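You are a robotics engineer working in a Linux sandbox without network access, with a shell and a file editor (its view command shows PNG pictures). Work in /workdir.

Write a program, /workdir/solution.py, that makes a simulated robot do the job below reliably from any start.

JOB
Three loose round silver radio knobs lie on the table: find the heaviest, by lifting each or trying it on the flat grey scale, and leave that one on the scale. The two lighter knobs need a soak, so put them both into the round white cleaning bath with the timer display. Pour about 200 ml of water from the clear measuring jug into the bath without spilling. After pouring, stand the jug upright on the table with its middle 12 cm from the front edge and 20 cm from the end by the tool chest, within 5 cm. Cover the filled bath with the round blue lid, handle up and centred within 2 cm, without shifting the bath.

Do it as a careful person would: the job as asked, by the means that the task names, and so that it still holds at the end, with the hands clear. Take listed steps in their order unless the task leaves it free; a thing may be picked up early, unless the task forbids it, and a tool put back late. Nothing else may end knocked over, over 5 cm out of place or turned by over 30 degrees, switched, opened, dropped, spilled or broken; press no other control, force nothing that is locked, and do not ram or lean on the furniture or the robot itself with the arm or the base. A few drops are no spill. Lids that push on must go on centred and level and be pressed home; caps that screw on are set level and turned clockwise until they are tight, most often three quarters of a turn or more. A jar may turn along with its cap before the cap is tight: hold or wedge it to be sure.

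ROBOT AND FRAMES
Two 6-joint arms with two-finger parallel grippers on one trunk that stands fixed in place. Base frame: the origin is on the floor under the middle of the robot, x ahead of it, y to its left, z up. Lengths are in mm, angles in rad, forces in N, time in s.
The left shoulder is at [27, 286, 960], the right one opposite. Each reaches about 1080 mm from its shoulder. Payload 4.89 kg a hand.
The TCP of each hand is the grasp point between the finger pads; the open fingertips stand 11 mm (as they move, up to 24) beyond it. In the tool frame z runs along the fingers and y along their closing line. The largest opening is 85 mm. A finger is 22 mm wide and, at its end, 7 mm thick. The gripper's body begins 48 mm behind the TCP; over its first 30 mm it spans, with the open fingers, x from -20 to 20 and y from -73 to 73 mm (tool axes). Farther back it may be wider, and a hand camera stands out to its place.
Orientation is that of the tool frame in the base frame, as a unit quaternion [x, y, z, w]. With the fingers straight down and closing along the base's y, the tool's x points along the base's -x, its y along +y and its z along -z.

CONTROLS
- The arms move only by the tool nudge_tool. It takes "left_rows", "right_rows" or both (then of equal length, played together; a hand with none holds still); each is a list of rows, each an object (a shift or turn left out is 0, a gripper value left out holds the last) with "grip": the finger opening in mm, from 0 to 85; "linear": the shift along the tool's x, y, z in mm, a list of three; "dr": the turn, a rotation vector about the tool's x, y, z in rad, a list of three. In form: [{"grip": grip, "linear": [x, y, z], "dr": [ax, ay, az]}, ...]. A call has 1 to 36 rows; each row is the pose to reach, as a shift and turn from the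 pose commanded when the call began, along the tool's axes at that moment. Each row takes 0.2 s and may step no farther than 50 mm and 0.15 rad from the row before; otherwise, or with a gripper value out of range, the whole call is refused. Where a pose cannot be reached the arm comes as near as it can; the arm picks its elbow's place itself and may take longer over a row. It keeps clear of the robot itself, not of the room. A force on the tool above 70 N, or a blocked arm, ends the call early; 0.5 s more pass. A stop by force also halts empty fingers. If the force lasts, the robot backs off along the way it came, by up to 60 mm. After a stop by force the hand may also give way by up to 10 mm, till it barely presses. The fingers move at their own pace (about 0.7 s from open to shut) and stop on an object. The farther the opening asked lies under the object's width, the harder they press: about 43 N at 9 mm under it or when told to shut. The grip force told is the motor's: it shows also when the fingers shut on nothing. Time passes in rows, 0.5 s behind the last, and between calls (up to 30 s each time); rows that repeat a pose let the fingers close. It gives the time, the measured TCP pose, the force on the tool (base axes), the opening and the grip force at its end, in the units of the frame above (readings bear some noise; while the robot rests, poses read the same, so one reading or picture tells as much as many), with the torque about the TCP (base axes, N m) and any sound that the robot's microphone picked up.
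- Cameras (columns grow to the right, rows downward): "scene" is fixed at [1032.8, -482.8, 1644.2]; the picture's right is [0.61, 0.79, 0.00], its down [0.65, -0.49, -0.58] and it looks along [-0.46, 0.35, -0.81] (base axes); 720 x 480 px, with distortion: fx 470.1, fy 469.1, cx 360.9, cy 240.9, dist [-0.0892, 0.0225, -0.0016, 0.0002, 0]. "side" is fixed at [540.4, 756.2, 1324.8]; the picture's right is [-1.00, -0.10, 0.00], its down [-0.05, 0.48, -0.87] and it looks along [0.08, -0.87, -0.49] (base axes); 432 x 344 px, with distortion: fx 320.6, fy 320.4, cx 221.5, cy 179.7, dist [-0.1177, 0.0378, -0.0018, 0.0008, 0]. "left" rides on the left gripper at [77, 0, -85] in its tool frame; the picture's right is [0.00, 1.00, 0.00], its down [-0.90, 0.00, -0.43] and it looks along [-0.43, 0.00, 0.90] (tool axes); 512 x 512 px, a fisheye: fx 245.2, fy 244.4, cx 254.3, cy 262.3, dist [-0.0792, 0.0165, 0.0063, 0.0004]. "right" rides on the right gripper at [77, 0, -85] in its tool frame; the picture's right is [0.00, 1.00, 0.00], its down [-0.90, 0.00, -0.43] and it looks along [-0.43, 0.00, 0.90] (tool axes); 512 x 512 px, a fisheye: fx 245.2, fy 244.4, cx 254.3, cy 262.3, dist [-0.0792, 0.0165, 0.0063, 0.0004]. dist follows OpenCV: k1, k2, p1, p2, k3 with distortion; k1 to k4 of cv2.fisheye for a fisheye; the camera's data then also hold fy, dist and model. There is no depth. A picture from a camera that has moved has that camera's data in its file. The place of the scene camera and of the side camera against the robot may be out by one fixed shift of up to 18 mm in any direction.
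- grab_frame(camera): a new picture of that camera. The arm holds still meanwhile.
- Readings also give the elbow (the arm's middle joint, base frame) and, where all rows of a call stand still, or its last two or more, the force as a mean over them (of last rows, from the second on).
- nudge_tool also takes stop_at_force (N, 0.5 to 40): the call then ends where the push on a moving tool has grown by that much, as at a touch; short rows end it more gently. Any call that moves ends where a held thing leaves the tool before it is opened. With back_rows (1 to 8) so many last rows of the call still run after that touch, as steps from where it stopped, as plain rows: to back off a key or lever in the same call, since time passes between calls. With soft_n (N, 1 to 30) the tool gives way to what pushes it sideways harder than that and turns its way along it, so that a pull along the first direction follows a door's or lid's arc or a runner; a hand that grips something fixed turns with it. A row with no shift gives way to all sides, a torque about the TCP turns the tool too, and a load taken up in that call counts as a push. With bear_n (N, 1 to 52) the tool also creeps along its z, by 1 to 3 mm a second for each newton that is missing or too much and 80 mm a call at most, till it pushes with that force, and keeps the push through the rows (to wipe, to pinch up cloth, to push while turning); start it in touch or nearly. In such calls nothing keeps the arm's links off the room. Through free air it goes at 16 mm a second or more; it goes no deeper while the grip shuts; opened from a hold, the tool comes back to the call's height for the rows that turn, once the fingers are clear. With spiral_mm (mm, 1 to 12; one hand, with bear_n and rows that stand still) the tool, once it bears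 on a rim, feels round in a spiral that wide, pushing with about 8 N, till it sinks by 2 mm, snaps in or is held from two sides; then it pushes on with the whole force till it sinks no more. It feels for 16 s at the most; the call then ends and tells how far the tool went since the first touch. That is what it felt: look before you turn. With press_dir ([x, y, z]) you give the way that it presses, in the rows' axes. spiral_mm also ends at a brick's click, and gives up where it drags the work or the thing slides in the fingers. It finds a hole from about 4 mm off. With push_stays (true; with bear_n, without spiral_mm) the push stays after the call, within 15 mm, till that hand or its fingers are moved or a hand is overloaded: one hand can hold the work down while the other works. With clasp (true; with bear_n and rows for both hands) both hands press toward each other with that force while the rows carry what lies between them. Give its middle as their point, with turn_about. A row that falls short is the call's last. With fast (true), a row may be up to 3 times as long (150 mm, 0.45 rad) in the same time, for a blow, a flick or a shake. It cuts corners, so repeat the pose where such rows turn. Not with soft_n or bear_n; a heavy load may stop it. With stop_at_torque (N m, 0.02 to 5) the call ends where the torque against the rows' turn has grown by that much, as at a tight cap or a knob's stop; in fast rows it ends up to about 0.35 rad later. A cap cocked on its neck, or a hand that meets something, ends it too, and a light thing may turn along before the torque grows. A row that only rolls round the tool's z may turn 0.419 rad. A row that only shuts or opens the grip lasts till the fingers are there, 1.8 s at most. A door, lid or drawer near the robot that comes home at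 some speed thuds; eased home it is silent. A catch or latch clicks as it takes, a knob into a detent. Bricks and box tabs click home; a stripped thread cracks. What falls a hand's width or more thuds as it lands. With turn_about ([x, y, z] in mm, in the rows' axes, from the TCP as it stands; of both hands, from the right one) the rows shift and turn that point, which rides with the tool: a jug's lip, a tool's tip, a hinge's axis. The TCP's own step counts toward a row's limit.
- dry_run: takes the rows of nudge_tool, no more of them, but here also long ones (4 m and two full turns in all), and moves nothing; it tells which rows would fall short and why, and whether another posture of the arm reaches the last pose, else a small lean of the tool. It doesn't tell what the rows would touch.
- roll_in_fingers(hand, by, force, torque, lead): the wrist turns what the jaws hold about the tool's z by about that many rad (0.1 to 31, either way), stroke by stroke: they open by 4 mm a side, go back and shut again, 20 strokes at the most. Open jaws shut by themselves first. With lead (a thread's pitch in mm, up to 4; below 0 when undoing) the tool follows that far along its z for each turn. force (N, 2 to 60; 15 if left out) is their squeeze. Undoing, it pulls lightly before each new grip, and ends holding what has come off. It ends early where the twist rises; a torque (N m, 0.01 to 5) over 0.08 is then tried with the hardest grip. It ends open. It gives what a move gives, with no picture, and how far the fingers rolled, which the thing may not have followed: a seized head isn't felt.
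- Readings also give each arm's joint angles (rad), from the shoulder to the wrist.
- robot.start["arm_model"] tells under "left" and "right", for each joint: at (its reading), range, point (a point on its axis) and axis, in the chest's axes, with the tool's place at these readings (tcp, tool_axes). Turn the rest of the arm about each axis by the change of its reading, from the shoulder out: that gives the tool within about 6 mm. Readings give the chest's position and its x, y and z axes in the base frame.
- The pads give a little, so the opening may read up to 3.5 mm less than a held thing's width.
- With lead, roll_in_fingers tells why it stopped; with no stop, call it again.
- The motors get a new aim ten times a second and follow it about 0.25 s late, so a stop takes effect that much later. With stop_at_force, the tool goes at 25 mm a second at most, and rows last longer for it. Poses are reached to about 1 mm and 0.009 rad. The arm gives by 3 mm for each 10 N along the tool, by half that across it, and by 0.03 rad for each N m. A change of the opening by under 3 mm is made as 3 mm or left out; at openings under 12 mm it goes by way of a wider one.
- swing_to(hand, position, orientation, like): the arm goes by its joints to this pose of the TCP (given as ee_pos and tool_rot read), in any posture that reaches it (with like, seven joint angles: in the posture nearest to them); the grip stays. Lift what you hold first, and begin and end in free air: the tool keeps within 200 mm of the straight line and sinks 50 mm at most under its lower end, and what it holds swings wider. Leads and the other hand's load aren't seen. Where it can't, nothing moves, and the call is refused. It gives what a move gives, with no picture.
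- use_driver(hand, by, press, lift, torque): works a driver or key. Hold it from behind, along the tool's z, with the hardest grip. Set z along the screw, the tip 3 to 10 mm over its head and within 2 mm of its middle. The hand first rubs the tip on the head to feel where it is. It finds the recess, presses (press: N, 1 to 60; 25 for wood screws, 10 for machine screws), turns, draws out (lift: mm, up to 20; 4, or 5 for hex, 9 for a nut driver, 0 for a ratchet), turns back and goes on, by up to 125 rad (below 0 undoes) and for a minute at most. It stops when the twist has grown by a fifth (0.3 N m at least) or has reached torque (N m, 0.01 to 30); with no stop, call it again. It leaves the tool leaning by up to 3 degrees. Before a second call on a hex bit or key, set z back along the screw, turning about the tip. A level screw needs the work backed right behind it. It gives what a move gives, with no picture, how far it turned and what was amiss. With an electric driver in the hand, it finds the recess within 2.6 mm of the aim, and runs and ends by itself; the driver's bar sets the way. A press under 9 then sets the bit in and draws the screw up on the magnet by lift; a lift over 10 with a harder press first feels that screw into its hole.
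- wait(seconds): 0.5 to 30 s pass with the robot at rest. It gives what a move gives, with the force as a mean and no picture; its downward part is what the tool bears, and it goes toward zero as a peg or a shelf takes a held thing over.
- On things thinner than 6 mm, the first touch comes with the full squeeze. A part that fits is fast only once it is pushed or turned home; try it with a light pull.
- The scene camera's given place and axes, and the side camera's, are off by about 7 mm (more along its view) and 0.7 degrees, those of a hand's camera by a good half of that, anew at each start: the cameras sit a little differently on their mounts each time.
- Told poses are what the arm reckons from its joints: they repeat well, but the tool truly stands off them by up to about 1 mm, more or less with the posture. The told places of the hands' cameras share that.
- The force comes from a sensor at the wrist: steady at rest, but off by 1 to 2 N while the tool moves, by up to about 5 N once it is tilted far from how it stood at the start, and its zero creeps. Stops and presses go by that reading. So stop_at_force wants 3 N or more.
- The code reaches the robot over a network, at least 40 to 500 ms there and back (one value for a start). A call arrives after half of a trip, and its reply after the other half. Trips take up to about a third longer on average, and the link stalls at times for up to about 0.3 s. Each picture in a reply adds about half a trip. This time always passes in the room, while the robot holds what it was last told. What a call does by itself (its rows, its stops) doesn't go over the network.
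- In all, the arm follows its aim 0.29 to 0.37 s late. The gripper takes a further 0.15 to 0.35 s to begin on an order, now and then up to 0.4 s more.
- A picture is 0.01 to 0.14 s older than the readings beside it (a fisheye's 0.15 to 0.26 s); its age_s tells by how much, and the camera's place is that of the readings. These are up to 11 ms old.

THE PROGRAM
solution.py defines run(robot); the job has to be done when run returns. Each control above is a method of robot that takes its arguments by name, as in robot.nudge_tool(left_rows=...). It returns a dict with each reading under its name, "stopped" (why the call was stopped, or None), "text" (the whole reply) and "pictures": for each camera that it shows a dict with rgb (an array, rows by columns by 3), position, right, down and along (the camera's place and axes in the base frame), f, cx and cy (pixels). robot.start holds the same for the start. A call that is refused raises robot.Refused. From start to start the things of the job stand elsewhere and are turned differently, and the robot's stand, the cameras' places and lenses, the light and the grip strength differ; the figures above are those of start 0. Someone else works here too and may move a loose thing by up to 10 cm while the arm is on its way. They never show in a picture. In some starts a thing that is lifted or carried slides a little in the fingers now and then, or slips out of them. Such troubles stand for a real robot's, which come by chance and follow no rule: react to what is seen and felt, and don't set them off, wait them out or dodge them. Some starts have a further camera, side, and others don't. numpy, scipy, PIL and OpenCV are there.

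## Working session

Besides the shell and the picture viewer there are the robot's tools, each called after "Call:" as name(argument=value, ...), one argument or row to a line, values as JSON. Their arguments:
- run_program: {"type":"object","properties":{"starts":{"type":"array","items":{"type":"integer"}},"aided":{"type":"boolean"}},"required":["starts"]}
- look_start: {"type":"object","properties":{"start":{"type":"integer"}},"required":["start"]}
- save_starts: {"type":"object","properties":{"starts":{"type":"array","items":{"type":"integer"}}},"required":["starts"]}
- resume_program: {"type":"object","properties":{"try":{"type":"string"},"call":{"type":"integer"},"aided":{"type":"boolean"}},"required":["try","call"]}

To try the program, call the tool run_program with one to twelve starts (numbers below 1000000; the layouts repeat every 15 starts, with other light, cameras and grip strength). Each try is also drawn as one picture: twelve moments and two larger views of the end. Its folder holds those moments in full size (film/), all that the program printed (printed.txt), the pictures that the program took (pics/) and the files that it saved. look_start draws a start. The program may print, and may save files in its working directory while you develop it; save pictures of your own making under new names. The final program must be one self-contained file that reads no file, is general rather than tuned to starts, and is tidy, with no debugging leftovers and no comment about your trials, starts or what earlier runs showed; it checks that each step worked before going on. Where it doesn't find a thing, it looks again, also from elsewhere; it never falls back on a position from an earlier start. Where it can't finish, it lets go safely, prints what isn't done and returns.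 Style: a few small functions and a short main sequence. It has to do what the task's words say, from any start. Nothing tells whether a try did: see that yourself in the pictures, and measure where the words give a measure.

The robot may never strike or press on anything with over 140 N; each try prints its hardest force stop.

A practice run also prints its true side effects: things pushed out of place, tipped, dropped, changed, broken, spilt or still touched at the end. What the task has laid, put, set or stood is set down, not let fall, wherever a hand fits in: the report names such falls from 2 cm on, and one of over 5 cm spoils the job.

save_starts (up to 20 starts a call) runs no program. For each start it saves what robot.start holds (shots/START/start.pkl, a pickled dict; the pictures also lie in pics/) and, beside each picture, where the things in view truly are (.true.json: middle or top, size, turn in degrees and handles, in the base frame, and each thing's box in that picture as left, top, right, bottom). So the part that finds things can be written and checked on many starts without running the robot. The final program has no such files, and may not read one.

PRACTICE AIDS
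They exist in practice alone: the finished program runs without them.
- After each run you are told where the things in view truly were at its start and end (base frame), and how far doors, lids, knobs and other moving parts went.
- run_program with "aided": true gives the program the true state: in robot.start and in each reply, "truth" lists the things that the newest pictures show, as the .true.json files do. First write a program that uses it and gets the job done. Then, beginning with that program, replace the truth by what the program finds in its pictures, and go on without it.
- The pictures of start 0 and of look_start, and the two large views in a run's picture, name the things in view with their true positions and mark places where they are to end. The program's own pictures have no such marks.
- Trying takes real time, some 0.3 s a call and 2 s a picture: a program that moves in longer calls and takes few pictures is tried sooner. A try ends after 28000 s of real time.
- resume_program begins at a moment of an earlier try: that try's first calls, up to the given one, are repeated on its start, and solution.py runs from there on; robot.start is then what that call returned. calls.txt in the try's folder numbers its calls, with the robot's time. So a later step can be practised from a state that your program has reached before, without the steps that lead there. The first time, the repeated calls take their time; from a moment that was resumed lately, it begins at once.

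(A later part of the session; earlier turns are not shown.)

View /workdir/dev/m.png

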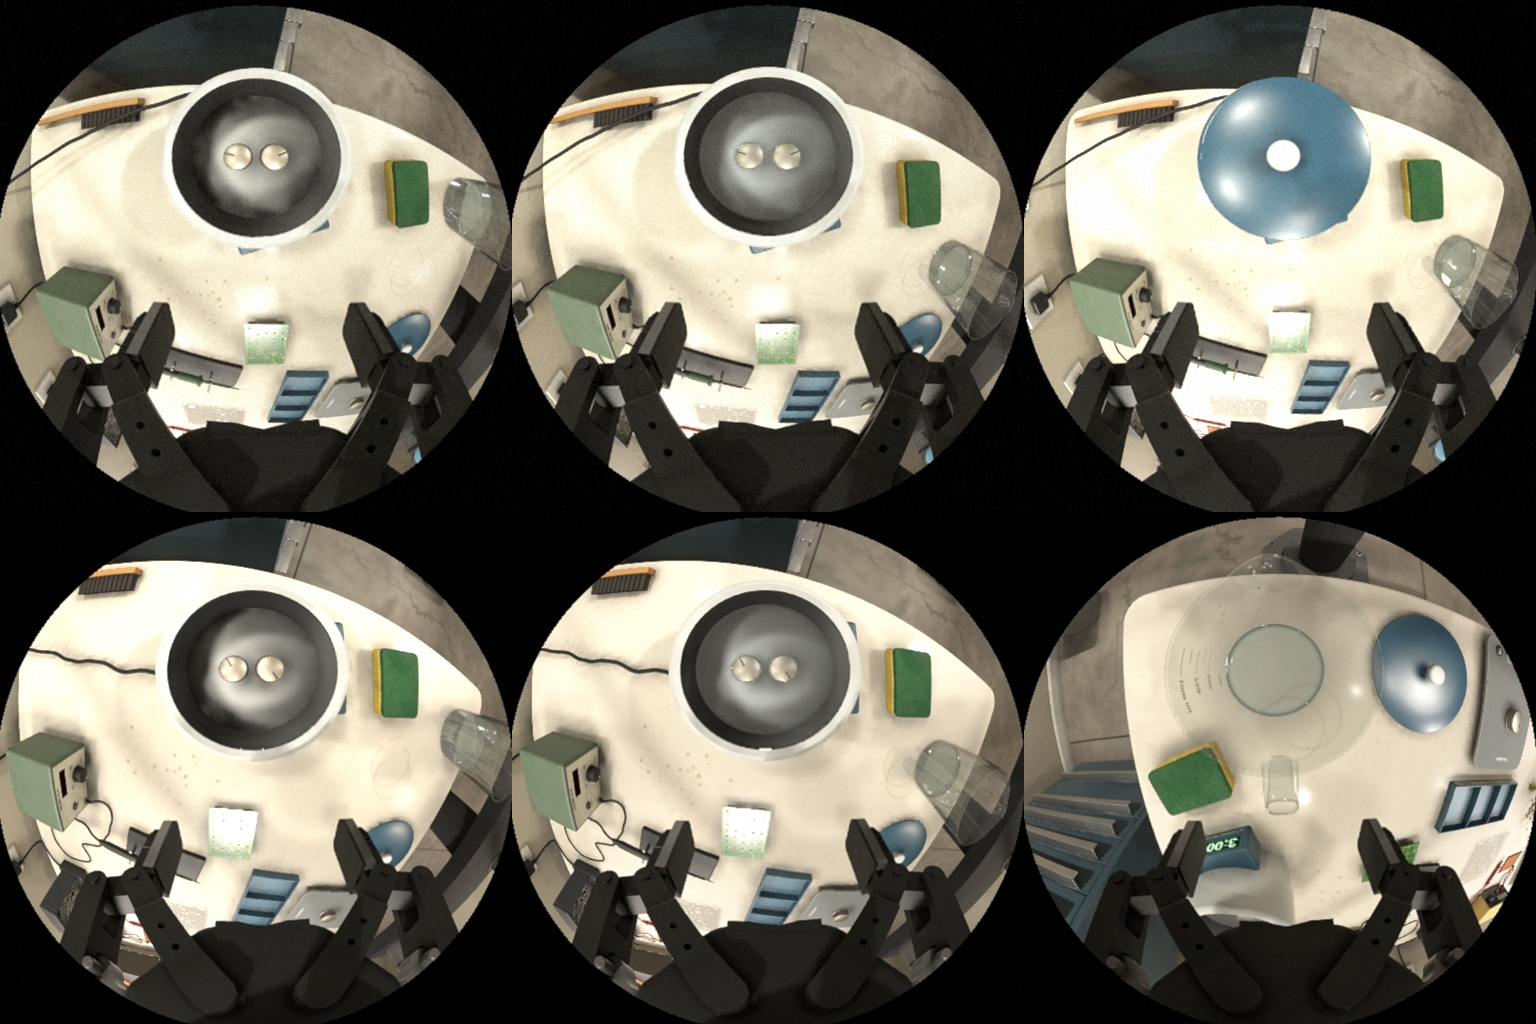

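```bash
cd /workdir && cat dev/main.py
```

```text
"""Weigh three knobs, soak the two lighter ones in 200 ml of water, stand the jug aside and cover the bath.

The right hand does the work and finds everything with its own camera.
Lengths are in mm in the base frame; a "place" is an (x, y) pair.
"""
from dataclasses import dataclass

import cv2
import numpy as np
from scipy.optimize import brentq, least_squares
from scipy.spatial.transform import Rotation

# The robot
DOWN = Rotation.from_quat([0, 1, 0, 0])
ARM_BASE = np.array([60.0, -420.0])
LEFT_REST = np.array([430.0, 520.0, 1150.0])
CAMERA = np.array([77.0, 0.0, -85.0])
CAMERA_AXES = np.array([[0, 1, 0], [-0.9026, 0, -0.4305], [-0.4305, 0, 0.9026]])
FINGERTIPS = 25  # TCP height at which the nearly shut fingers just clear a surface

# The things
TABLE = 740.0
TRAVEL = TABLE + 185  # TCP height at which the hand clears all things
PAN = TABLE + 18
PAN_FROM_DISPLAY = np.array([102.0, 0.0])
KNOB_RADII = (14.5, 20.5)
BATH_RIM, BATH_FLOOR, BATH_RADIUS = TABLE + 120, TABLE + 55, 67.7
LID_EDGE, LID_GRIP, LID_RADIUS, LID_SEAT = 6.5, 43, 79.2, BATH_RIM - 5
JUG_GRIP = np.array([78.0, 0.0, 112.0])  # jug frame: from the middle of its foot, x toward the handle
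JUG_SPOUT = np.array([-70.0, 0.0, 143.0])
JUG_OUTLINE = [((63, -10.5), (88, -10.5), 136), ((63, 10.5), (88, 10.5), 136), ((93, -6), (93, 6), 136),
               ((-68, -10), (-52, -32), 144), ((-68, 10), (-52, 32), 144)]  # handle and spout: from, to, height
GLYPHS = {  # the ink of the scale's characters, in seven rows of five
    "0": "27772 66166 84048 84048 84048 66276 27872", "1": "26820 54820 02820 02820 02820 12831 77877",
    "2": "26773 54156 00066 01572 16720 57211 78777", "3": "37772 54166 00265 02772 10157 75158 37773",
    "4": "00581 02782 06382 35182 74484 55585 00181", "5": "57563 64000 66541 55476 00048 53167 47772",
    "6": "16773 56143 74331 77476 74048 66157 16773", "7": "67787 11166 00282 01750 03810 06700 07500",
    "8": "26672 65066 56275 37673 74057 75157 37773", "9": "37761 75166 84047 67477 13347 34165 37761",
    "g": "38657 75048 83038 85048 38668 22047 37673"}

# The job
WATER = 200.0
JUG_GOAL = np.array([120.0, 200.0])  # from the corner of the front edge and the end by the tool chest


class Trouble(Exception):
    """A step did not go as it should."""


# ---------------------------------------------------------------- geometry

def at(place, height):
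    place = np.asarray(place, float)
    return np.concatenate([place, np.full_like(place[..., :1], height)], -1)


def apart(a, b):
    return np.linalg.norm(np.subtract(a, b), axis=-1)


def heading(angle):
    return np.stack([np.cos(angle), np.sin(angle)], -1)


def bearing(place):
    """The direction in which the arm reaches out to a place."""
    return np.arctan2(place[1] - ARM_BASE[1], place[0] - ARM_BASE[0])


def grid(span, step):
    ticks = np.arange(-(span // step), span // step + 1) * step
    return np.dstack(np.meshgrid(ticks, ticks, indexing="ij"))


def turned(yaw):
    return Rotation.from_rotvec([0, 0, yaw])


def pointing_down(position, yaw):
    """Fingers down, leaning outward just enough for the arm to reach the position."""
    reach = 904 - (position[2] - TABLE) ** 2 / 1400
    lean = max(0, apart(position[:2], ARM_BASE) - reach) / 260
    return Rotation.from_rotvec(at(lean * heading(bearing(position) - np.pi / 2), 0)) * turned(yaw) * DOWN


def jug_radius(height):
    return 48.27 + 0.057 * height


def volume_below(level):
    """Millilitres in the upright jug."""
    return np.pi * np.mean(jug_radius(np.linspace(3, level)) ** 2) * (level - 3) / 1000


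def tilt_keeping(volume):
    """The tilt at which just so many millilitres stay behind the jug's lip."""
    heights = np.arange(3.5, 145)
    radii = jug_radius(heights)

    def kept(tilt):
        cut = np.clip(((145 - heights) / np.tan(tilt) - 66) / radii, -1, 1)
        return np.sum(radii ** 2 * (np.arccos(-cut) + cut * np.sqrt(1 - cut ** 2))) / 1000
    return brentq(lambda tilt: kept(tilt) - max(volume, 1), 0.01, 1.56)


# ---------------------------------------------------------------- seeing

class View:
    """A picture of the hand's camera that can be read at points of the room."""

    def __init__(self, picture, opening, mount):
        self.picture, self.opening = picture, opening
        self.position, self.axes = self.pose(mount)

    def pose(self, mount):
        """The camera's position and axes, given its shift and turn on its mount."""
        axes = np.array([self.picture[name] for name in ("right", "down", "along")], float)
        return self.picture["position"] + mount[:3] @ axes, Rotation.from_rotvec(mount[3:]).as_matrix() @ axes

    def colours(self, points):
        """Log colours seen at the points; NaN outside the picture and behind the gripper."""
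        lens = self.picture
        rays = (points - self.position) @ self.axes.T
        spread = np.hypot(rays[..., 0], rays[..., 1]) + 1e-9
        angle = np.arctan2(spread, rays[..., 2])
        gain = angle * np.polyval([*lens["dist"][::-1], 1], angle ** 2) / spread
        columns = np.float32(lens["cx"] + lens["f"] * gain * rays[..., 0])
        rows = np.float32(lens["cy"] + lens["fy"] * gain * rays[..., 1])
        seen = cv2.remap(np.float32(lens["rgb"]), columns, rows, cv2.INTER_LINEAR)
        rays = rays @ CAMERA_AXES
        passing = CAMERA + rays * 64 / np.maximum(-rays[..., :1], 1e-9)
        aside, depth = abs(passing[..., 1]) - self.opening / 2, passing[..., 2]
        gripper = (depth < 27) & (aside > -6 - self.opening / 8) & (aside < 45 - depth) | (depth < -40)
        seen[gripper | (angle > 1.09)] = np.nan
        return np.log(seen + 10)

    def plan(self, centre, height, span, step):
        """The places and colours of a level square, as if seen from straight above."""
        places = centre + grid(span, step)
        return places, self.colours(at(places, height))


def correlate(image, kernel):
    return cv2.filter2D(np.float32(image), -1, np.float32(kernel), borderType=cv2.BORDER_CONSTANT)


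def ring_mean(image, inner, outer):
    band = np.clip((outer - inner + 1) / 2 - abs(apart(grid(outer, 1), 0) - (inner + outer) / 2), 0, 1)
    return correlate(image, band / band.sum())


def peaks(places, scores, least, gap=25):
    """The best scoring places, best first."""
    while scores.max() > least:
        place = places.reshape(-1, 2)[scores.argmax()]
        yield place
        scores = np.where(apart(places, place) < gap, 0, scores)


def circle_scores(view, height, radius, bluish):
    """How well a level circle shows at each place: a bluish disc, or else any round edge of light and dark."""
    places, colours = view.plan(view.position[:2], height, 400, 2)
    shade = colours @ ([2, -2, 0.0] if bluish else [0.5, 0.5, 0])
    along_x, along_y = np.nan_to_num(np.gradient(cv2.GaussianBlur(shade, (5, 5), 1)))
    slope, direction = np.hypot(along_x, along_y), np.arctan2(along_y, along_x)
    edge = slope ** 2 / (cv2.dilate(slope, np.ones((5, 5))) ** 2 + 0.012 ** 2)
    offset = grid(radius + 4, 2) @ [1, 1j]
    line = np.maximum(3 - abs(abs(offset) - radius), 0)
    scores = sum(correlate(edge * wave(order * direction), line * wave(order * np.angle(offset)))
                 for order in ((1, 3) if bluish else (2, 4)) for wave in (np.cos, np.sin))
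    return places, scores / line.sum() / 2


def knob_scores(view, span, radius):
    """How well a knob shows at each place: a light disc with a thin dark outline and nothing around it."""
    places, colours = view.plan(view.position[:2], TABLE + 14, span, 1)
    grey = cv2.GaussianBlur(np.nan_to_num(colours.mean(-1)), (5, 5), 0.7)
    dips = cv2.morphologyEx(grey, cv2.MORPH_BLACKHAT, cv2.getStructuringElement(cv2.MORPH_ELLIPSE, (9, 9)))
    outline = np.tanh((dips / 0.055) ** 2)
    dark = grey < np.percentile(grey, 80) - 0.8
    return places, (ring_mean(outline, radius - 3, radius) - ring_mean(dark, 0, radius - 3) / 2
                    - ring_mean(outline + (grey < 1) / 2, radius + 5, radius + 12))


def display_scores(view, near, span):
    """How well the scale's display shows at each place: a small green oblong on a plain ground."""
    places, colours = view.plan(near, PAN, span, 1)
    green = cv2.blur(np.nan_to_num(colours @ [-0.5, 1, -0.5]), (3, 3))
    green = np.tanh((cv2.morphologyEx(green, cv2.MORPH_TOPHAT, np.ones((41, 41))) / 0.07) ** 2)
    inside = np.pad(np.ones((23, 57)), 10)
    return places, correlate(green, inside / inside.sum() - (1 - inside) / (1 - inside).sum())


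def trace_circle(view, centre, height, radius, play):
    """Fits a level circle that is dark inside. Gives its centre, radius, the share seen and the edge points."""
    ways = heading(np.radians(np.arange(0, 360, 3)))
    circle = np.array([*centre, radius])
    for slack in (play, play / 2, min(play / 3, 3)):
        radii = circle[2] + np.arange(-slack, slack, 0.2)
        red = np.exp(view.colours(at(circle[:2] + ways[:, None] * radii[:, None], height))[..., 0])
        slope = np.gradient(cv2.GaussianBlur(red, (15, 1), 3), axis=1)
        seen = ~np.isnan(slope).any(1)
        points = circle[:2] + ways[seen] * radii[slope[seen].argmax(1), None]
        if len(points) < 30:
            return centre, radius, 0, points
        fit = least_squares(lambda c: apart(points, c[:2]) - c[2], circle, loss="cauchy", f_scale=slack / 8)
        circle = fit.x
    points = points[abs(fit.fun) < 1]
    return circle[:2], circle[2], len(points) / len(ways), points


def read_display(view, near):
    """The place of the scale's display and the grams on it, or None if it shows no clear number."""
    place = next(peaks(*display_scores(view, near, 90), 0.3), near)
    grey = np.exp(np.nan_to_num(view.colours(at(place - grid(27, 0.25)[64:-66], PAN))[..., 1]))
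    black, white = np.percentile(grey, [2, 60])
    ink = np.clip((white - grey) / (white - black + 1), 0, 1)
    text = ""
    for left, top, width, height, _ in sorted(cv2.connectedComponentsWithStats(np.uint8(ink > 0.5))[2][1:].tolist()):
        if height > 35 and width > 15:
            for glyph in np.array_split(ink[top:top + height, left:left + width], max(1, round(width / height / 0.75)), 1):
                cells = cv2.resize(glyph, (5, 7), interpolation=cv2.INTER_AREA).ravel()
                match, letter = max((np.corrcoef(cells, list(map(int, rows.replace(" ", ""))))[0, 1], letter)
                                    for letter, rows in GLYPHS.items())
                text += letter if match > 0.7 else "?"
    return (place, int(text[:-1])) if text[:-1].isdigit() and text[-1] == "g" else None


def table_corner(view):
    """Where the front edge meets the table's right end: the corner of the lightest quadrant."""
    places, colours = view.plan(view.position[:2], TABLE, 440, 2)
    grey = colours.mean(-1)
    dark, light = np.nanpercentile(grey, [20, 85])
    votes = np.nan_to_num(np.sign(grey - (dark + 2 * light) / 3) + 0.65)
    corner = places.reshape(-1, 2)[np.flip(np.flip(votes).cumsum(0).cumsum(1)).argmax()] - 5
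    beyond = view.colours(at(corner + [[[-25, 200], [200, -25]]], TABLE))
    return None if np.isnan(beyond).any() else corner


def handle_direction(views, centre):
    """The direction of the jug's handle, or None if no turn of its outline stands out in the views."""
    angles = np.radians(np.arange(-180, 180))
    scores = 0
    for start, end, height in JUG_OUTLINE:
        start, end = complex(*start), complex(*end)
        strip = np.linspace(start, end, 24)[:, None] + np.linspace(-2j, 2j, 9) * (end - start) / abs(end - start)
        strip = np.exp(1j * angles)[:, None] * strip.ravel()
        points = at(centre + np.dstack([strip.real, strip.imag]), TABLE + height)
        grey = np.hstack([view.colours(points).mean(-1) for view in views]).reshape(360, -1, 4, 9).mean(2)
        steps = np.median(np.nan_to_num(grey[..., 2:] - grey[..., :-2]), axis=1)
        scores = scores + np.log1p(6 * np.tanh(np.sqrt(steps ** 2 @ np.hanning(9)[1:-1]) / 0.12))
    best = angles[scores.argmax()]
    log('handle', round(np.degrees(best)), round(scores.max(), 1), round(scores[np.cos(angles - best) < 0.98].max(), 1))  #DEV
    return best if scores.max() > scores[np.cos(angles - best) < 0.98].max() + 0.8 else None


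def fit_mount(sightings, lid):
    """The camera's shift and turn on its mount that make all sightings of the lid's edge one circle."""
    height = TABLE + LID_EDGE

    def misfit(unknown):
        errors = [unknown[:6] / [10, 10, 10, 0.016, 0.016, 0.016]]
        for view, points in sightings:
            position, axes = view.pose(unknown[:6])
            rays = (at(points, height) - view.position) @ view.axes.T @ axes
            edge = position + rays * (height - position[2]) / rays[:, 2:]
            errors.append(apart(edge[:, :2], unknown[6:]) - LID_RADIUS)
        return np.concatenate(errors)
    fit = least_squares(misfit, [0] * 6 + [*lid], loss="soft_l1", f_scale=0.3, x_scale="jac")
    log('mount', fit.x[:3].round(1), np.degrees(fit.x[3:6]).round(2), np.percentile(abs(fit.fun), 85).round(2))  #DEV
    if np.percentile(abs(fit.fun), 85) > 1.5:
        raise Trouble("the views of the lid do not agree")
    return fit.x[:6], fit.x[6:]


# ---------------------------------------------------------------- moving

class Hand:
    def __init__(self, robot, side):
        self.robot, self.side = robot, side
        self.mount = np.zeros(6)
        self.taken_at = None  # the pose at which the held thing was picked up
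        self.read(robot.start)

    def read(self, reply):
        self.position = np.array(reply[f"{self.side}_ee_pos"], float)
        self.rotation = Rotation.from_quat(reply[f"{self.side}_tool_rot"])
        self.opening = reply[f"{self.side}_gripper_width"]

    def play(self, rows, **options):
        """Plays the rows; tells whether a touch that was asked for ended them."""
        reply = self.robot.nudge_tool(**{f"{self.side}_rows": rows}, **options)
        self.read(reply)
        stopped = reply["stopped"] or ""
        if self.taken_at and ("left the tool" in stopped or self.opening < 3):
            self.taken_at = None
            raise Trouble("the held thing slipped out")
        if stopped and not options:
            raise Trouble(stopped)
        return bool(stopped)

    def move(self, position, rotation=None, speed=150, spin=0.45, **options):
        """Eases along a straight line (mm/s, rad/s), never turning the wrist past its back."""
        rotation = self.rotation if rotation is None else rotation
        first, last = (np.r_[p, (r * DOWN).as_rotvec()] for p, r in ((self.position, self.rotation), (position, rotation)))
        count = int(max(apart(first[:3], last[:3]) / speed, apart(first[3:], last[3:]) / spin) / 0.2) + 1
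        shares = np.minimum(np.arange(1, count + 2) / count, 1)
        poses = first + np.outer(shares if options else (1 - np.cos(np.pi * shares)) / 2, last - first)
        for chunk in np.array_split(poses, len(poses) // 36 + 1):
< truncated lines 311-443 >
...[1].max())
                centre = next(peaks(*maps[floor], 0.25), None)
                if centre is None:
                    return False
                centre, radius, share, _ = trace_circle(view, centre, floor + LID_EDGE, LID_RADIUS, 8)
                floor += (view.position[2] - floor - LID_EDGE) * (1 - LID_RADIUS / radius)
                log('lid', centre.round(1), round(floor, 1), round(share, 2), round(max(m[1].max() for m in maps.values()), 2))  #DEV
                if share > 0.5 and apart(centre, place) < 25:
                    self.lid, self.lid_floor = centre, floor
                    return True
                if not self.may_hold("lid", centre):
                    return False
                place = centre
        self.search("lid", self.lid, lambda view: peaks(*circle_scores(view, TABLE + LID_EDGE, LID_RADIUS, bluish=True), 0.2, 60), inspect)

    def calibrate(self):
        """Finds how the camera sits on its mount by looking at the lid from four sides."""
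        self.find_lid()
        sightings = []
        for offset, height, yaw in (([30, 0], 270, -1.1), ([30, 0], 270, 1.1), ([20, -150], 330, 0), ([140, -90], 420, 0)):
            view = self.hand.look_down_on(self.lid + offset, TABLE + height, yaw)
            sightings.append((view, trace_circle(view, self.lid, TABLE + LID_EDGE, LID_RADIUS, 20)[3]))
        self.hand.mount, self.lid = fit_mount(sightings, self.lid)

    def find_scale(self):
        def inspect(place):
            reading = read_display(self.hand.look_down_on(place), place)
            log('scale', reading)  #DEV
            if reading:
                self.display = reading[0]
                return True
        self.search("scale", self.display, lambda view: peaks(*display_scores(view, view.position[:2], 330), 0.5, 60), inspect)

    def find_bath(self):
        def inspect(place):
            view = self.hand.look_down_on(place, BATH_RIM + 170)
            centre, radius, share, _ = trace_circle(view, next(suggest(view), place), BATH_RIM, BATH_RADIUS, 7)
            log('bath', centre.round(1), round(radius, 1), round(share, 2))  #DEV
            if share > 0.75 and abs(radius - BATH_RADIUS) < 2.5:
                self.bath = centre
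                return True

        def suggest(view):
            return peaks(*circle_scores(view, BATH_RIM, BATH_RADIUS, bluish=False), 0.3)
        self.search("bath", self.bath, suggest, inspect)

    def find_jug(self):
        """Finds the jug by its water: from straight above, the size of the surface also tells its level."""
        def inspect(place):
            for _ in range(3):
                view = self.hand.look_down_on(place)
                centre, radius, share, _ = trace_circle(view, place, TABLE + 50, 50, 14)
                spread = radius / (view.position[2] - TABLE - 50)
                level = brentq(lambda h: jug_radius(h) - spread * (view.position[2] - TABLE - h), -1e4, 1e4)
                log('jug', centre.round(1), round(level, 1), round(share, 2), round(volume_below(level)))  #DEV
                if share < 0.6 or not 0 < level < 100:
                    return False
                if share > 0.8 and apart(centre, place) < 5:
                    self.jug, self.level = centre, level
                    return True
                place = centre

        def suggest(view):
            maps = [circle_scores(view, TABLE + level, jug_radius(level), bluish=True) for level in range(15, 80, 9)]
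            return peaks(maps[0][0], np.max([scores for _, scores in maps], 0), 0.3, 50)
        self.search("jug", self.jug, suggest, inspect)

    def find_handle(self):
        views = []
        for offset, yaw in (([0, 0], 0), ([-30, 30], 0), ([-30, -30], 0), ([30, -20], 1.6), ([-20, -30], 1.6), ([25, 25], -1.6)):
            views.append(self.hand.look_down_on(self.jug + offset, yaw=yaw))
            self.handle = handle_direction(views, self.jug) if len(views) > 2 else None
            if self.handle is not None:
                return
        raise Trouble("the jug's handle does not show")

    def find_knob(self, knob=None):
        """Finds a known knob again, or one more knob. Gives the view from above it."""
        radii = [knob.radius] if knob else KNOB_RADII
        views = []

        def sightings(view, span, least):
            maps = [knob_scores(view, span, radius) for radius in radii]
            places, scores = maps[0][0], np.array([scores for _, scores in maps])
            for place in peaks(places, scores.max(0), least):
                if all(other is knob or apart(other.place, place) > 20 for other in self.knobs):
                    if span < 100: log('knob', place.round(1), scores[:, apart(places, place) < 4].max(1).round(2))  #DEV
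                    yield place, radii[scores[:, apart(places, place) < 4].max(1).argmax()]

        def inspect(place):
            views.append(self.hand.look_down_on(place))
            for spot, radius in sightings(views[-1], 70, 0.5):
                if apart(spot, place) < 25:
                    if knob:
                        knob.place = spot
                    else:
                        self.knobs.append(Knob(spot, radius))
                    return True
        self.search("knob", knob and knob.place, lambda view: [place for place, _ in sightings(view, 300, 0.5)], inspect)
        return views[-1]

    def tall_outline(self):
        """Places around the jug and the bath."""
        ways = heading(np.radians(np.arange(0, 360, 10)))
        return np.vstack([self.jug + 70 * ways, self.jug + 90 * heading(self.handle) + 14 * ways, self.bath + 82 * ways])

    def low_outline(self, view, knob):
        """Places near a knob where other things lie."""
        places, colours = view.plan(knob.place, TABLE + 10, 90, 2)
        red = np.nan_to_num(colours[..., 0], nan=np.nanmedian(colours[..., 0]))
        taken = (red < np.percentile(red, 85) - 0.5) & (apart(places, knob.place) > knob.radius + 6)
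        for other in self.knobs:
            taken |= (other is not knob) & (apart(places, other.place) < other.radius)
        return places[taken]


def box_clearance(outline, place, yaw, half_size, shift=0):
    """How far the outline stays from a box around the hand, shifted toward the camera."""
    local = (outline - place) @ np.array([heading(yaw), heading(yaw + np.pi / 2)]).T + [shift, 0]
    return (abs(local) - half_size).max(1).min(initial=100)


def body_clearance(outline, place, yaw):
    return min(box_clearance(outline, place, yaw, (40, 70)), box_clearance(outline, place, yaw, (55, 30), 55))


# ---------------------------------------------------------------- the steps

def survey(hand, bench):
    bench.find_corner()
    attempt(bench.calibrate)
    bench.find_bath()
    bench.find_corner()
    bench.find_jug()
    attempt(bench.find_handle, tries=2)
    bench.find_scale()
    for _ in range(3):
        bench.find_knob()


def pick_knob(hand, bench, knob):
    """Takes a knob with the hand turned to where it has most room."""
    if apart(hand.position, at(knob.place, bench.floor(knob.place) + FINGERTIPS)) > 10:
        low, tall = bench.low_outline(bench.find_knob(knob), knob), bench.tall_outline()
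        yaw = max(np.radians(np.arange(-105, 151, 15)), key=lambda yaw: (
            min(box_clearance(low, knob.place, yaw, (12, knob.radius + 20)), 8)
            + min(body_clearance(tall, knob.place, yaw), 20) - abs(yaw)))
        above = at(knob.place, TRAVEL)
        hand.move(above, pointing_down(above, yaw))
        hand.grip(2 * knob.radius + 16)
        if hand.lower(at(knob.place, bench.floor(knob.place) + FINGERTIPS), 36, speed=25) > 3:
            hand.move(hand.position + [0, 0, 5])
    try:
        hand.take(15, 2 * knob.radius + 3)
    except Trouble:
        hand.rise()
        raise


def carry_knob(hand, bench, knob, place, yaw=0.0):
    """Brings a knob to a place and sets it down there."""
    if not hand.taken_at:
        pick_knob(hand, bench, knob)
    floor = bench.floor(place)
    way = np.linspace(hand.position[:2], place, 12)
    height = TABLE + 80 if apart(way[:, None], bench.tall_outline()).min() > 115 else TRAVEL - 10
    try:
        hand.rise(height)
        hand.move(at(place, height), pointing_down(at(place, TRAVEL), yaw))
        hand.set_down(at(place, floor + FINGERTIPS), 8 if floor == BATH_FLOOR else 16)
    finally:
        knob.place = hand.position[:2]


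def weigh_knob(hand, bench, knob):
    attempt(carry_knob, hand, bench, knob, bench.display + PAN_FROM_DISPLAY)
    readings = []
    for _ in range(4):
        hand.robot.wait(seconds=0.5)
        readings.append((read_display(hand.view(), bench.display) or (None, 0))[1])
        if readings[-1] and readings[-1] in readings[:-1]:
            knob.grams = readings[-1]
            print(f"The {2 * knob.radius:.0f} mm knob weighs {knob.grams} g")
            return
    bench.find_scale()
    raise Trouble("the scale shows no steady weight")


def leave_heaviest_on_scale(hand, bench):
    knobs = sorted(bench.knobs, key=lambda knob: knob.radius)
    for knob in knobs:
        attempt(pick_knob, hand, bench, knob)
        home, yaw = knob.place, (hand.rotation * DOWN).as_rotvec()[2]
        attempt(weigh_knob, hand, bench, knob, tries=3)
        if knob is knobs[-1] and knob.grams == max(other.grams for other in knobs):
            return
        attempt(carry_knob, hand, bench, knob, home, yaw)
    attempt(weigh_knob, hand, bench, max(knobs, key=lambda knob: knob.grams), tries=3)


def soak_lighter_knobs(hand, bench):
    for knob, side in zip([knob for knob in bench.knobs if bench.floor(knob.place) != PAN], (1, -1)):
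        bench.find_bath()
        yaw = bearing(bench.bath)
        attempt(carry_knob, hand, bench, knob, bench.bath + side * (knob.radius + 3) * heading(yaw), yaw)


def pick_jug(hand, bench):
    """Takes the jug with one finger inside its wall and one outside its handle. Gives the hand's turn against it."""
    bench.find_jug()
    bench.find_handle()
    hold = turned(np.copysign(np.pi / 2, -bench.handle)) * DOWN
    position = at(bench.jug, TABLE) + turned(bench.handle).apply(JUG_GRIP)
    hand.move(at(position[:2], TRAVEL), turned(bench.handle) * hold)
    hand.grip(75)
    short = hand.lower(position, 55, speed=25)
    centre, _, share, _ = trace_circle(hand.view(), bench.jug, TABLE + bench.level, jug_radius(bench.level), 6)
    log('jug at grip', (centre - bench.jug).round(1), round(share, 2), round(short, 1))  #DEV
    if short > 3 or share < 0.45 or apart(centre, bench.jug) > 4:
        raise Trouble("the jug is no longer between the fingers")
    hand.take(44, 55)
    hand.view(); note(hand, 'held')  #DEV
    return hold


def pour(hand, bench, hold, keep):
    """Tips the jug over the bath until so many millilitres are left in it. Gives the jug's upright turn."""
    facing = turned(bearing(bench.bath) - 0.1)

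    def tip(tilt, beyond, above, **pace):
        jug = facing * Rotation.from_rotvec([0, -tilt, 0])
        hand.move(at(bench.bath, BATH_RIM) + facing.apply([beyond, 0, above]) + jug.apply(JUG_GRIP - JUG_SPOUT), jug * hold, **pace)

    def over_bath(tilt, **pace):
        degrees = [35, 45, 50, 60, 70]
        tip(tilt, np.interp(np.degrees(tilt), degrees, [0, 0, 5, 15, 20]), np.interp(np.degrees(tilt), degrees, [105, 74, 60, 40, 28]), **pace)

    sag = np.radians(1.7)
    ready = min(np.radians(46), tilt_keeping(volume_below(bench.level)) - sag - np.radians(5))
    final = tilt_keeping(keep) - sag
    hand.rise(BATH_RIM + 25 + JUG_GRIP[2], speed=70)
    note(hand, 'up')  #DEV
    tip(0, -210, 168, speed=90, spin=0.4)
    hand.view(); note(hand, 'near')  #DEV
    tip(ready - 0.05, -35, 130, speed=70, spin=0.25)
    try:
        over_bath(ready, speed=45)
        hand.view(); note(hand, 'ready')  #DEV
        over_bath(final - 0.02, spin=0.06)
        over_bath(final, spin=0.06)
        hand.robot.wait(seconds=4)
        note(hand, f'final {np.degrees(final):.1f} keep {keep:.0f}')  #DEV
    finally:
        over_bath(ready, spin=0.25)
        tip(ready - 0.05, -35, 130, speed=70)
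        tip(0, -210, 168, speed=80, spin=0.3)
    hand.view(); note(hand, 'back')  #DEV
    return facing


def pour_and_stand_jug(hand, bench):
    bench.find_jug()
    full = volume_below(bench.level)
    for _ in range(3):
        bench.find_lid()
        bench.find_bath()
        spots = (bench.corner + JUG_GOAL + grid(24, 4)).reshape(-1, 2)
        goal = max(spots, key=lambda spot: 2 * min(apart(spot, bench.lid), LID_RADIUS + 70) - apart(spot, spots.mean(0)))
        hold = attempt(pick_jug, hand, bench)
        facing = pour(hand, bench, hold, full - WATER)
        position = at(goal, TABLE) + facing.apply(JUG_GRIP)
        hand.move(at(position[:2], hand.position[2]), speed=100)
        hand.set_down(position, 26, margin=25)
        bench.jug = goal
        bench.find_jug()
        poured = full - volume_below(bench.level)
        print(f"{poured:.0f} ml poured")
        if poured > 0.9 * WATER:
            return
    raise Trouble(f"only {poured:.0f} ml came out")


def lay_lid(hand, bench):
    hand.let_go()
    bench.find_lid()
    rotation = pointing_down(at(bench.bath, TRAVEL + 20), bearing(bench.bath))
    hand.move(at(bench.lid, TRAVEL + 15), rotation)
    hand.grip(45)
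    if hand.lower(at(bench.lid, bench.lid_floor + LID_GRIP), 25, speed=20) > 3:
        hand.move(hand.position + [0, 0, 4])
    hand.take(15, 30)
    note(hand, 'lid held')  #DEV
    aside = (bench.lid + bench.bath) / 2 - bench.jug
    try:
        hand.rise(TRAVEL + 20)
        hand.move(at(bench.jug + aside * max(1, 230 / apart(aside, 0)), TRAVEL + 20))
        hand.move(at(bench.bath, TRAVEL + 20))
        note(hand, 'lid over')  #DEV
        hand.lower(at(bench.bath, LID_SEAT + LID_GRIP), 30)
        note(hand, 'lid touch')  #DEV
        hand.play([{}] * 3, bear_n=5, spiral_mm=5, press_dir=rotation.inv().apply([0, 0, -1]).tolist())
        note(hand, 'lid spiral'); log(_S['reply']['text'][:330], _tr(['ultra']))  #DEV
    finally:
        bench.lid = hand.position[:2]
    hand.grip(45)
    note(hand, 'lid down')  #DEV
    bench.find_lid()
    if apart(bench.lid, bench.bath) > 8 or abs(bench.lid_floor - LID_SEAT) > 8:
        raise Trouble("the lid does not sit on the bath")


def cover_bath(hand, bench):
    bench.find_bath()
    attempt(lay_lid, hand, bench)


def run(robot):
    hand = Hand(robot, "right")
    bench = Bench(hand)
    steps = [survey, leave_heaviest_on_scale, soak_lighter_knobs, pour_and_stand_jug, cover_bath]
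    try:
        Hand(robot, "left").move(LEFT_REST)
        while steps:
            steps[0](hand, bench)
            log('done', steps.pop(0).__name__)
        hand.move(at(bench.corner + [150, 200], TABLE + 350), DOWN)
    except (Trouble, robot.Refused) as trouble:
        print(f"Stopped: {trouble}. Not done: {', '.join(step.__name__.replace('_', ' ') for step in steps)}")
        hand.let_go()
```

```bash
cd /workdir && cat dev/hooks.py dev/build.sh dev/off.py; ls; ls runs 2>/dev/null | tail -30
```

```text
# ---- development hooks
import pickle as _pk
_S={'t':0,'views':[],'lines':[],'reply':None}
def log(*a):
    _S['lines'].append(f"[{_S['t']:.0f} v{len(_S['views'])-1}] "+' '.join(map(str,a)))
def _tr(names):
    t=(_S['reply'] or {}).get('truth') or []
    t=t['things'] if isinstance(t,dict) else t
    return [(u['name'],u.get('centre'),u.get('tilt')) for u in t if any(n in u['name'] for n in names)]
def note(hand,tag):
    r=_S['reply']
    log(tag,hand.position.round(1),'tilt',np.degrees(np.arccos(min(1,-hand.rotation.apply([0,0,1])[2]))).round(2),'w',hand.opening,'gf',r.get('right_grasp_force'),'f',r.get('right_ft_force'),'tq',r.get('right_wrist_torque'),_tr(['bath lid'] if 'lid' in tag else ['jug']))
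class _Robot:
    def __init__(s,r): s._r=r; s.start=r.start; s.Refused=r.Refused
    def __getattr__(s,n):
        def call(**k):
            r=getattr(s._r,n)(**k)
            if n!='grab_frame':
                _S['reply']=r; _S['t']=r.get('time',_S['t'])
                if r.get('stopped'): log('STOP',r['stopped'][:90],r.get('right_ee_pos'),r.get('right_ft_force'))
                for l in r['text'].split('\n'):
                    if 'sound' in l.lower() or 'heard' in l.lower(): log('SOUND',l[:100])
            return r
        return call
_view=Hand.view
def _logged_view(self):
    v=_view(self); _S['views'].append((v.picture,self.opening,self.mount.copy(),_S['t'],self.position,self.rotation.as_quat())); return v
Hand.view=_logged_view
_print=print
def print(*a): log('PRINT',*a); _print(*a)
_run=run
def run(robot):
    try: _run(_Robot(robot))
    finally:
        log('end'); open('log.txt','w').write('\n'.join(_S['lines'])+'\n'); _pk.dump(_S['views'],open('views.pkl','wb'))
cd /workdir
if [ "$1" = final ]; then grep -v '#DEV' dev/main.py > solution.py; else cat dev/main.py dev/hooks.py > solution.py; fi
python3 -c "import solution" && rm -rf __pycache__
import sys,pickle,glob; sys.path.insert(0,'/workdir/dev')
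import main; from main import *
main.log=lambda *a:None
from common import truth,corner,logs,load; from lib0 import jug_of,bath_of; from mont import mont
np.set_printoptions(precision=2,suppress=True,linewidth=200)
def views(run,final=True):
    V=pickle.load(open(glob.glob(f'/workdir/runs/{run}/views.pkl')[0],'rb'))
    return [View(v[0],v[1],V[-1][2] if final else v[2]) for v in V]
def show(v,c,z,span,step):
    pl,col=v.plan(np.array(c,float),z,span,step); return np.nan_to_num(np.exp(col)-10,nan=0).clip(0,255).astype('u1')[:,:,::-1].copy()
def raw(v): return v.picture['rgb'][:,:,::-1].copy()
def fmt(c,s): return f'({c[0]:.1f},{c[1]:.1f}) {s:.2f}'
def best(pl,sc):
    i=np.unravel_index(sc.argmax(),sc.shape); return pl[i],sc[i]
def tj(n): return jug_of([t for t in truth(n%15) if 'jug' in t['name']][0])
def tb(n): return bath_of([t for t in truth(n%15) if 'ultra' in t['name']][0])
def tc(n): return corner(n%15)[:2]
dev
pics
runs
shots
solution.py
start0
002_start2
003_start13
004_start11
004_start8
005_start11
006_start0
006_start1
006_start3
006_start5
006_start7
006_start9
007_start1
007_start13
007_start5
```

```bash
cd /workdir && sed -n 305,446p dev/main.py
```

```text
        first, last = (np.r_[p, (r * DOWN).as_rotvec()] for p, r in ((self.position, self.rotation), (position, rotation)))
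        count = int(max(apart(first[:3], last[:3]) / speed, apart(first[3:], last[3:]) / spin) / 0.2) + 1
        shares = np.minimum(np.arange(1, count + 2) / count, 1)
        poses = first + np.outer(shares if options else (1 - np.cos(np.pi * shares)) / 2, last - first)
        for chunk in np.array_split(poses, len(poses) // 36 + 1):
            back = self.rotation.inv()
            rows = [{"linear": back.apply(pose[:3] - self.position).tolist(),
                     "dr": (back * Rotation.from_rotvec(pose[3:]) * DOWN).as_rotvec().tolist()} for pose in chunk]
            if self.play(rows, **options):
                return True
        if apart(self.position, position) > 8:
            raise Trouble(f"the hand fell short of {np.round(position)}")
        return False

    def grip(self, opening):
        if opening:
            self.taken_at = None
        self.play([{"grip": float(opening)}])

    def rise(self, height=TRAVEL, speed=120):
        if self.position[2] < height - 10:
            self.move(at(self.position[:2], height), speed=speed)

    def lower(self, position, margin, speed=12):
        """Goes down, feeling its way over the last stretch. Gives how far short of the position it met something."""
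        self.move(position + [0, 0, margin], speed=110)
        self.move(position, speed=speed, stop_at_force=5)
        return self.position[2] - position[2]

    def take(self, least, most):
        """Shuts the fingers on a thing whose width is known within bounds."""
        opening = self.opening
        self.grip(0)
        if not least < self.opening < most:
            width = self.opening
            self.grip(min(opening, 85))
            raise Trouble(f"the fingers shut to {width:.0f} mm")
        self.taken_at = (self.position, self.rotation)

    def set_down(self, position, play, margin=16):
        """Lowers the held thing until it stands, and opens the fingers by some play."""
        if self.lower(position, margin) > margin - 3:
            raise Trouble("something is in the way")
        self.grip(self.opening + play)

    def let_go(self):
        """Puts what the hand holds back where it was taken, and clears the table."""
        if self.taken_at:
            position, rotation = self.taken_at
            height = max(position[2] + 145, TRAVEL)
            self.rise(height)
            self.move(at(position[:2], height), rotation, speed=80, spin=0.3)
            self.lower(position, 50, speed=20)
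            self.grip(self.opening + 15)
        self.rise()

    def view(self):
        return View(self.robot.grab_frame(camera=self.side)["pictures"][self.side], self.opening, self.mount)

    def look_down_on(self, place, height=TRAVEL + 85, yaw=0.0):
        """A view with the camera straight above a place; far out, the hand stays beside the camera."""
        if apart(place, ARM_BASE) > 810:
            yaw = bearing(place) + np.pi / 2
        self.rise()
        camera = at(place, height)
        rotation = pointing_down(camera - (turned(yaw) * DOWN).apply(CAMERA), yaw)
        self.move(camera - rotation.apply(CAMERA + self.mount[:3] @ CAMERA_AXES), rotation)
        if not self.taken_at and self.opening < 80:
            self.grip(85)
        return self.view()


def attempt(step, *arguments, tries=4):
    for left in reversed(range(tries)):
        try:
            return step(*arguments)
        except Trouble as trouble:
            if not left:
                raise
            print(f"{step.__name__}: {trouble}; trying again")


# ---------------------------------------------------------------- finding

@dataclass(eq=False)
class Knob:
    place: np.ndarray
    radius: float
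    grams: int = 0


class Bench:
    """Where the things were last seen, and the ways to find each of them."""
    LOOKOUTS = [((130, 130), 0), ((150, 450), 0), ((330, 330), 0), ((480, 200), 1.6), ((300, 60), 1.2), ((370, 500), -1.2)]

    def __init__(self, hand):
        self.hand = hand
        self.corner = self.lid = self.lid_floor = self.display = self.bath = self.jug = self.level = self.handle = None
        self.knobs = []

    def search(self, name, last, suggest, inspect):
        """Inspects the last known place, then what the views from several lookouts suggest."""
        if last is not None and inspect(last):
            return
        near = self.hand.position[:2]
        for place, yaw in sorted(self.LOOKOUTS, key=lambda lookout: apart(self.corner + lookout[0], near)):
            view = self.hand.look_down_on(self.corner + place, TABLE + 370, yaw)
            suggested = [spot for spot in suggest(view) if self.may_hold(name, spot)]
            log('suggest', name, place, [(s - self.corner).round().tolist() for s in suggested])  #DEV
            if any(inspect(spot) for spot in suggested[:3]):
                return
        raise Trouble(f"the {name} is nowhere to be seen")

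    def may_hold(self, name, place):
        """Whether a place is on the table and within reach, and the thing sought there is not a part of the lid."""
        on_lid = name != "lid" and apart(place, self.lid) < 35
        return min(place - self.corner) > 5 and apart(place, ARM_BASE) < 980 and not on_lid

    def floor(self, place):
        """The height of what a knob at the place would lie on."""
        if apart(place, self.bath) < BATH_RADIUS:
            return BATH_FLOOR
        return PAN if all(abs(place - self.display - [84, 0]) < [110, 85]) else TABLE

    def find_corner(self):
        for place in ([480, -200], [380, -320], [560, -80]):
            self.corner = table_corner(self.hand.look_down_on(place, TABLE + 440))
            if self.corner is not None:
                return
        raise Trouble("the table's corner is nowhere to be seen")

    def find_lid(self):
        """Finds the lid; from straight above, its size also tells the height at which it lies."""
        def inspect(place):
            for _ in range(3):
                view = self.hand.look_down_on(place, TABLE + 290)
                maps = {floor: circle_scores(view, floor + LID_EDGE, LID_RADIUS, bluish=True) for floor in TABLE + np.arange(-16, 136, 8)}
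                floor = max(maps, key=lambda floor: maps[floor][1].max())
                centre = next(peaks(*maps[floor], 0.25), None)
                if centre is None:
                    return False
                centre, radius, share, _ = trace_circle(view, centre, floor + LID_EDGE, LID_RADIUS, 8)
```

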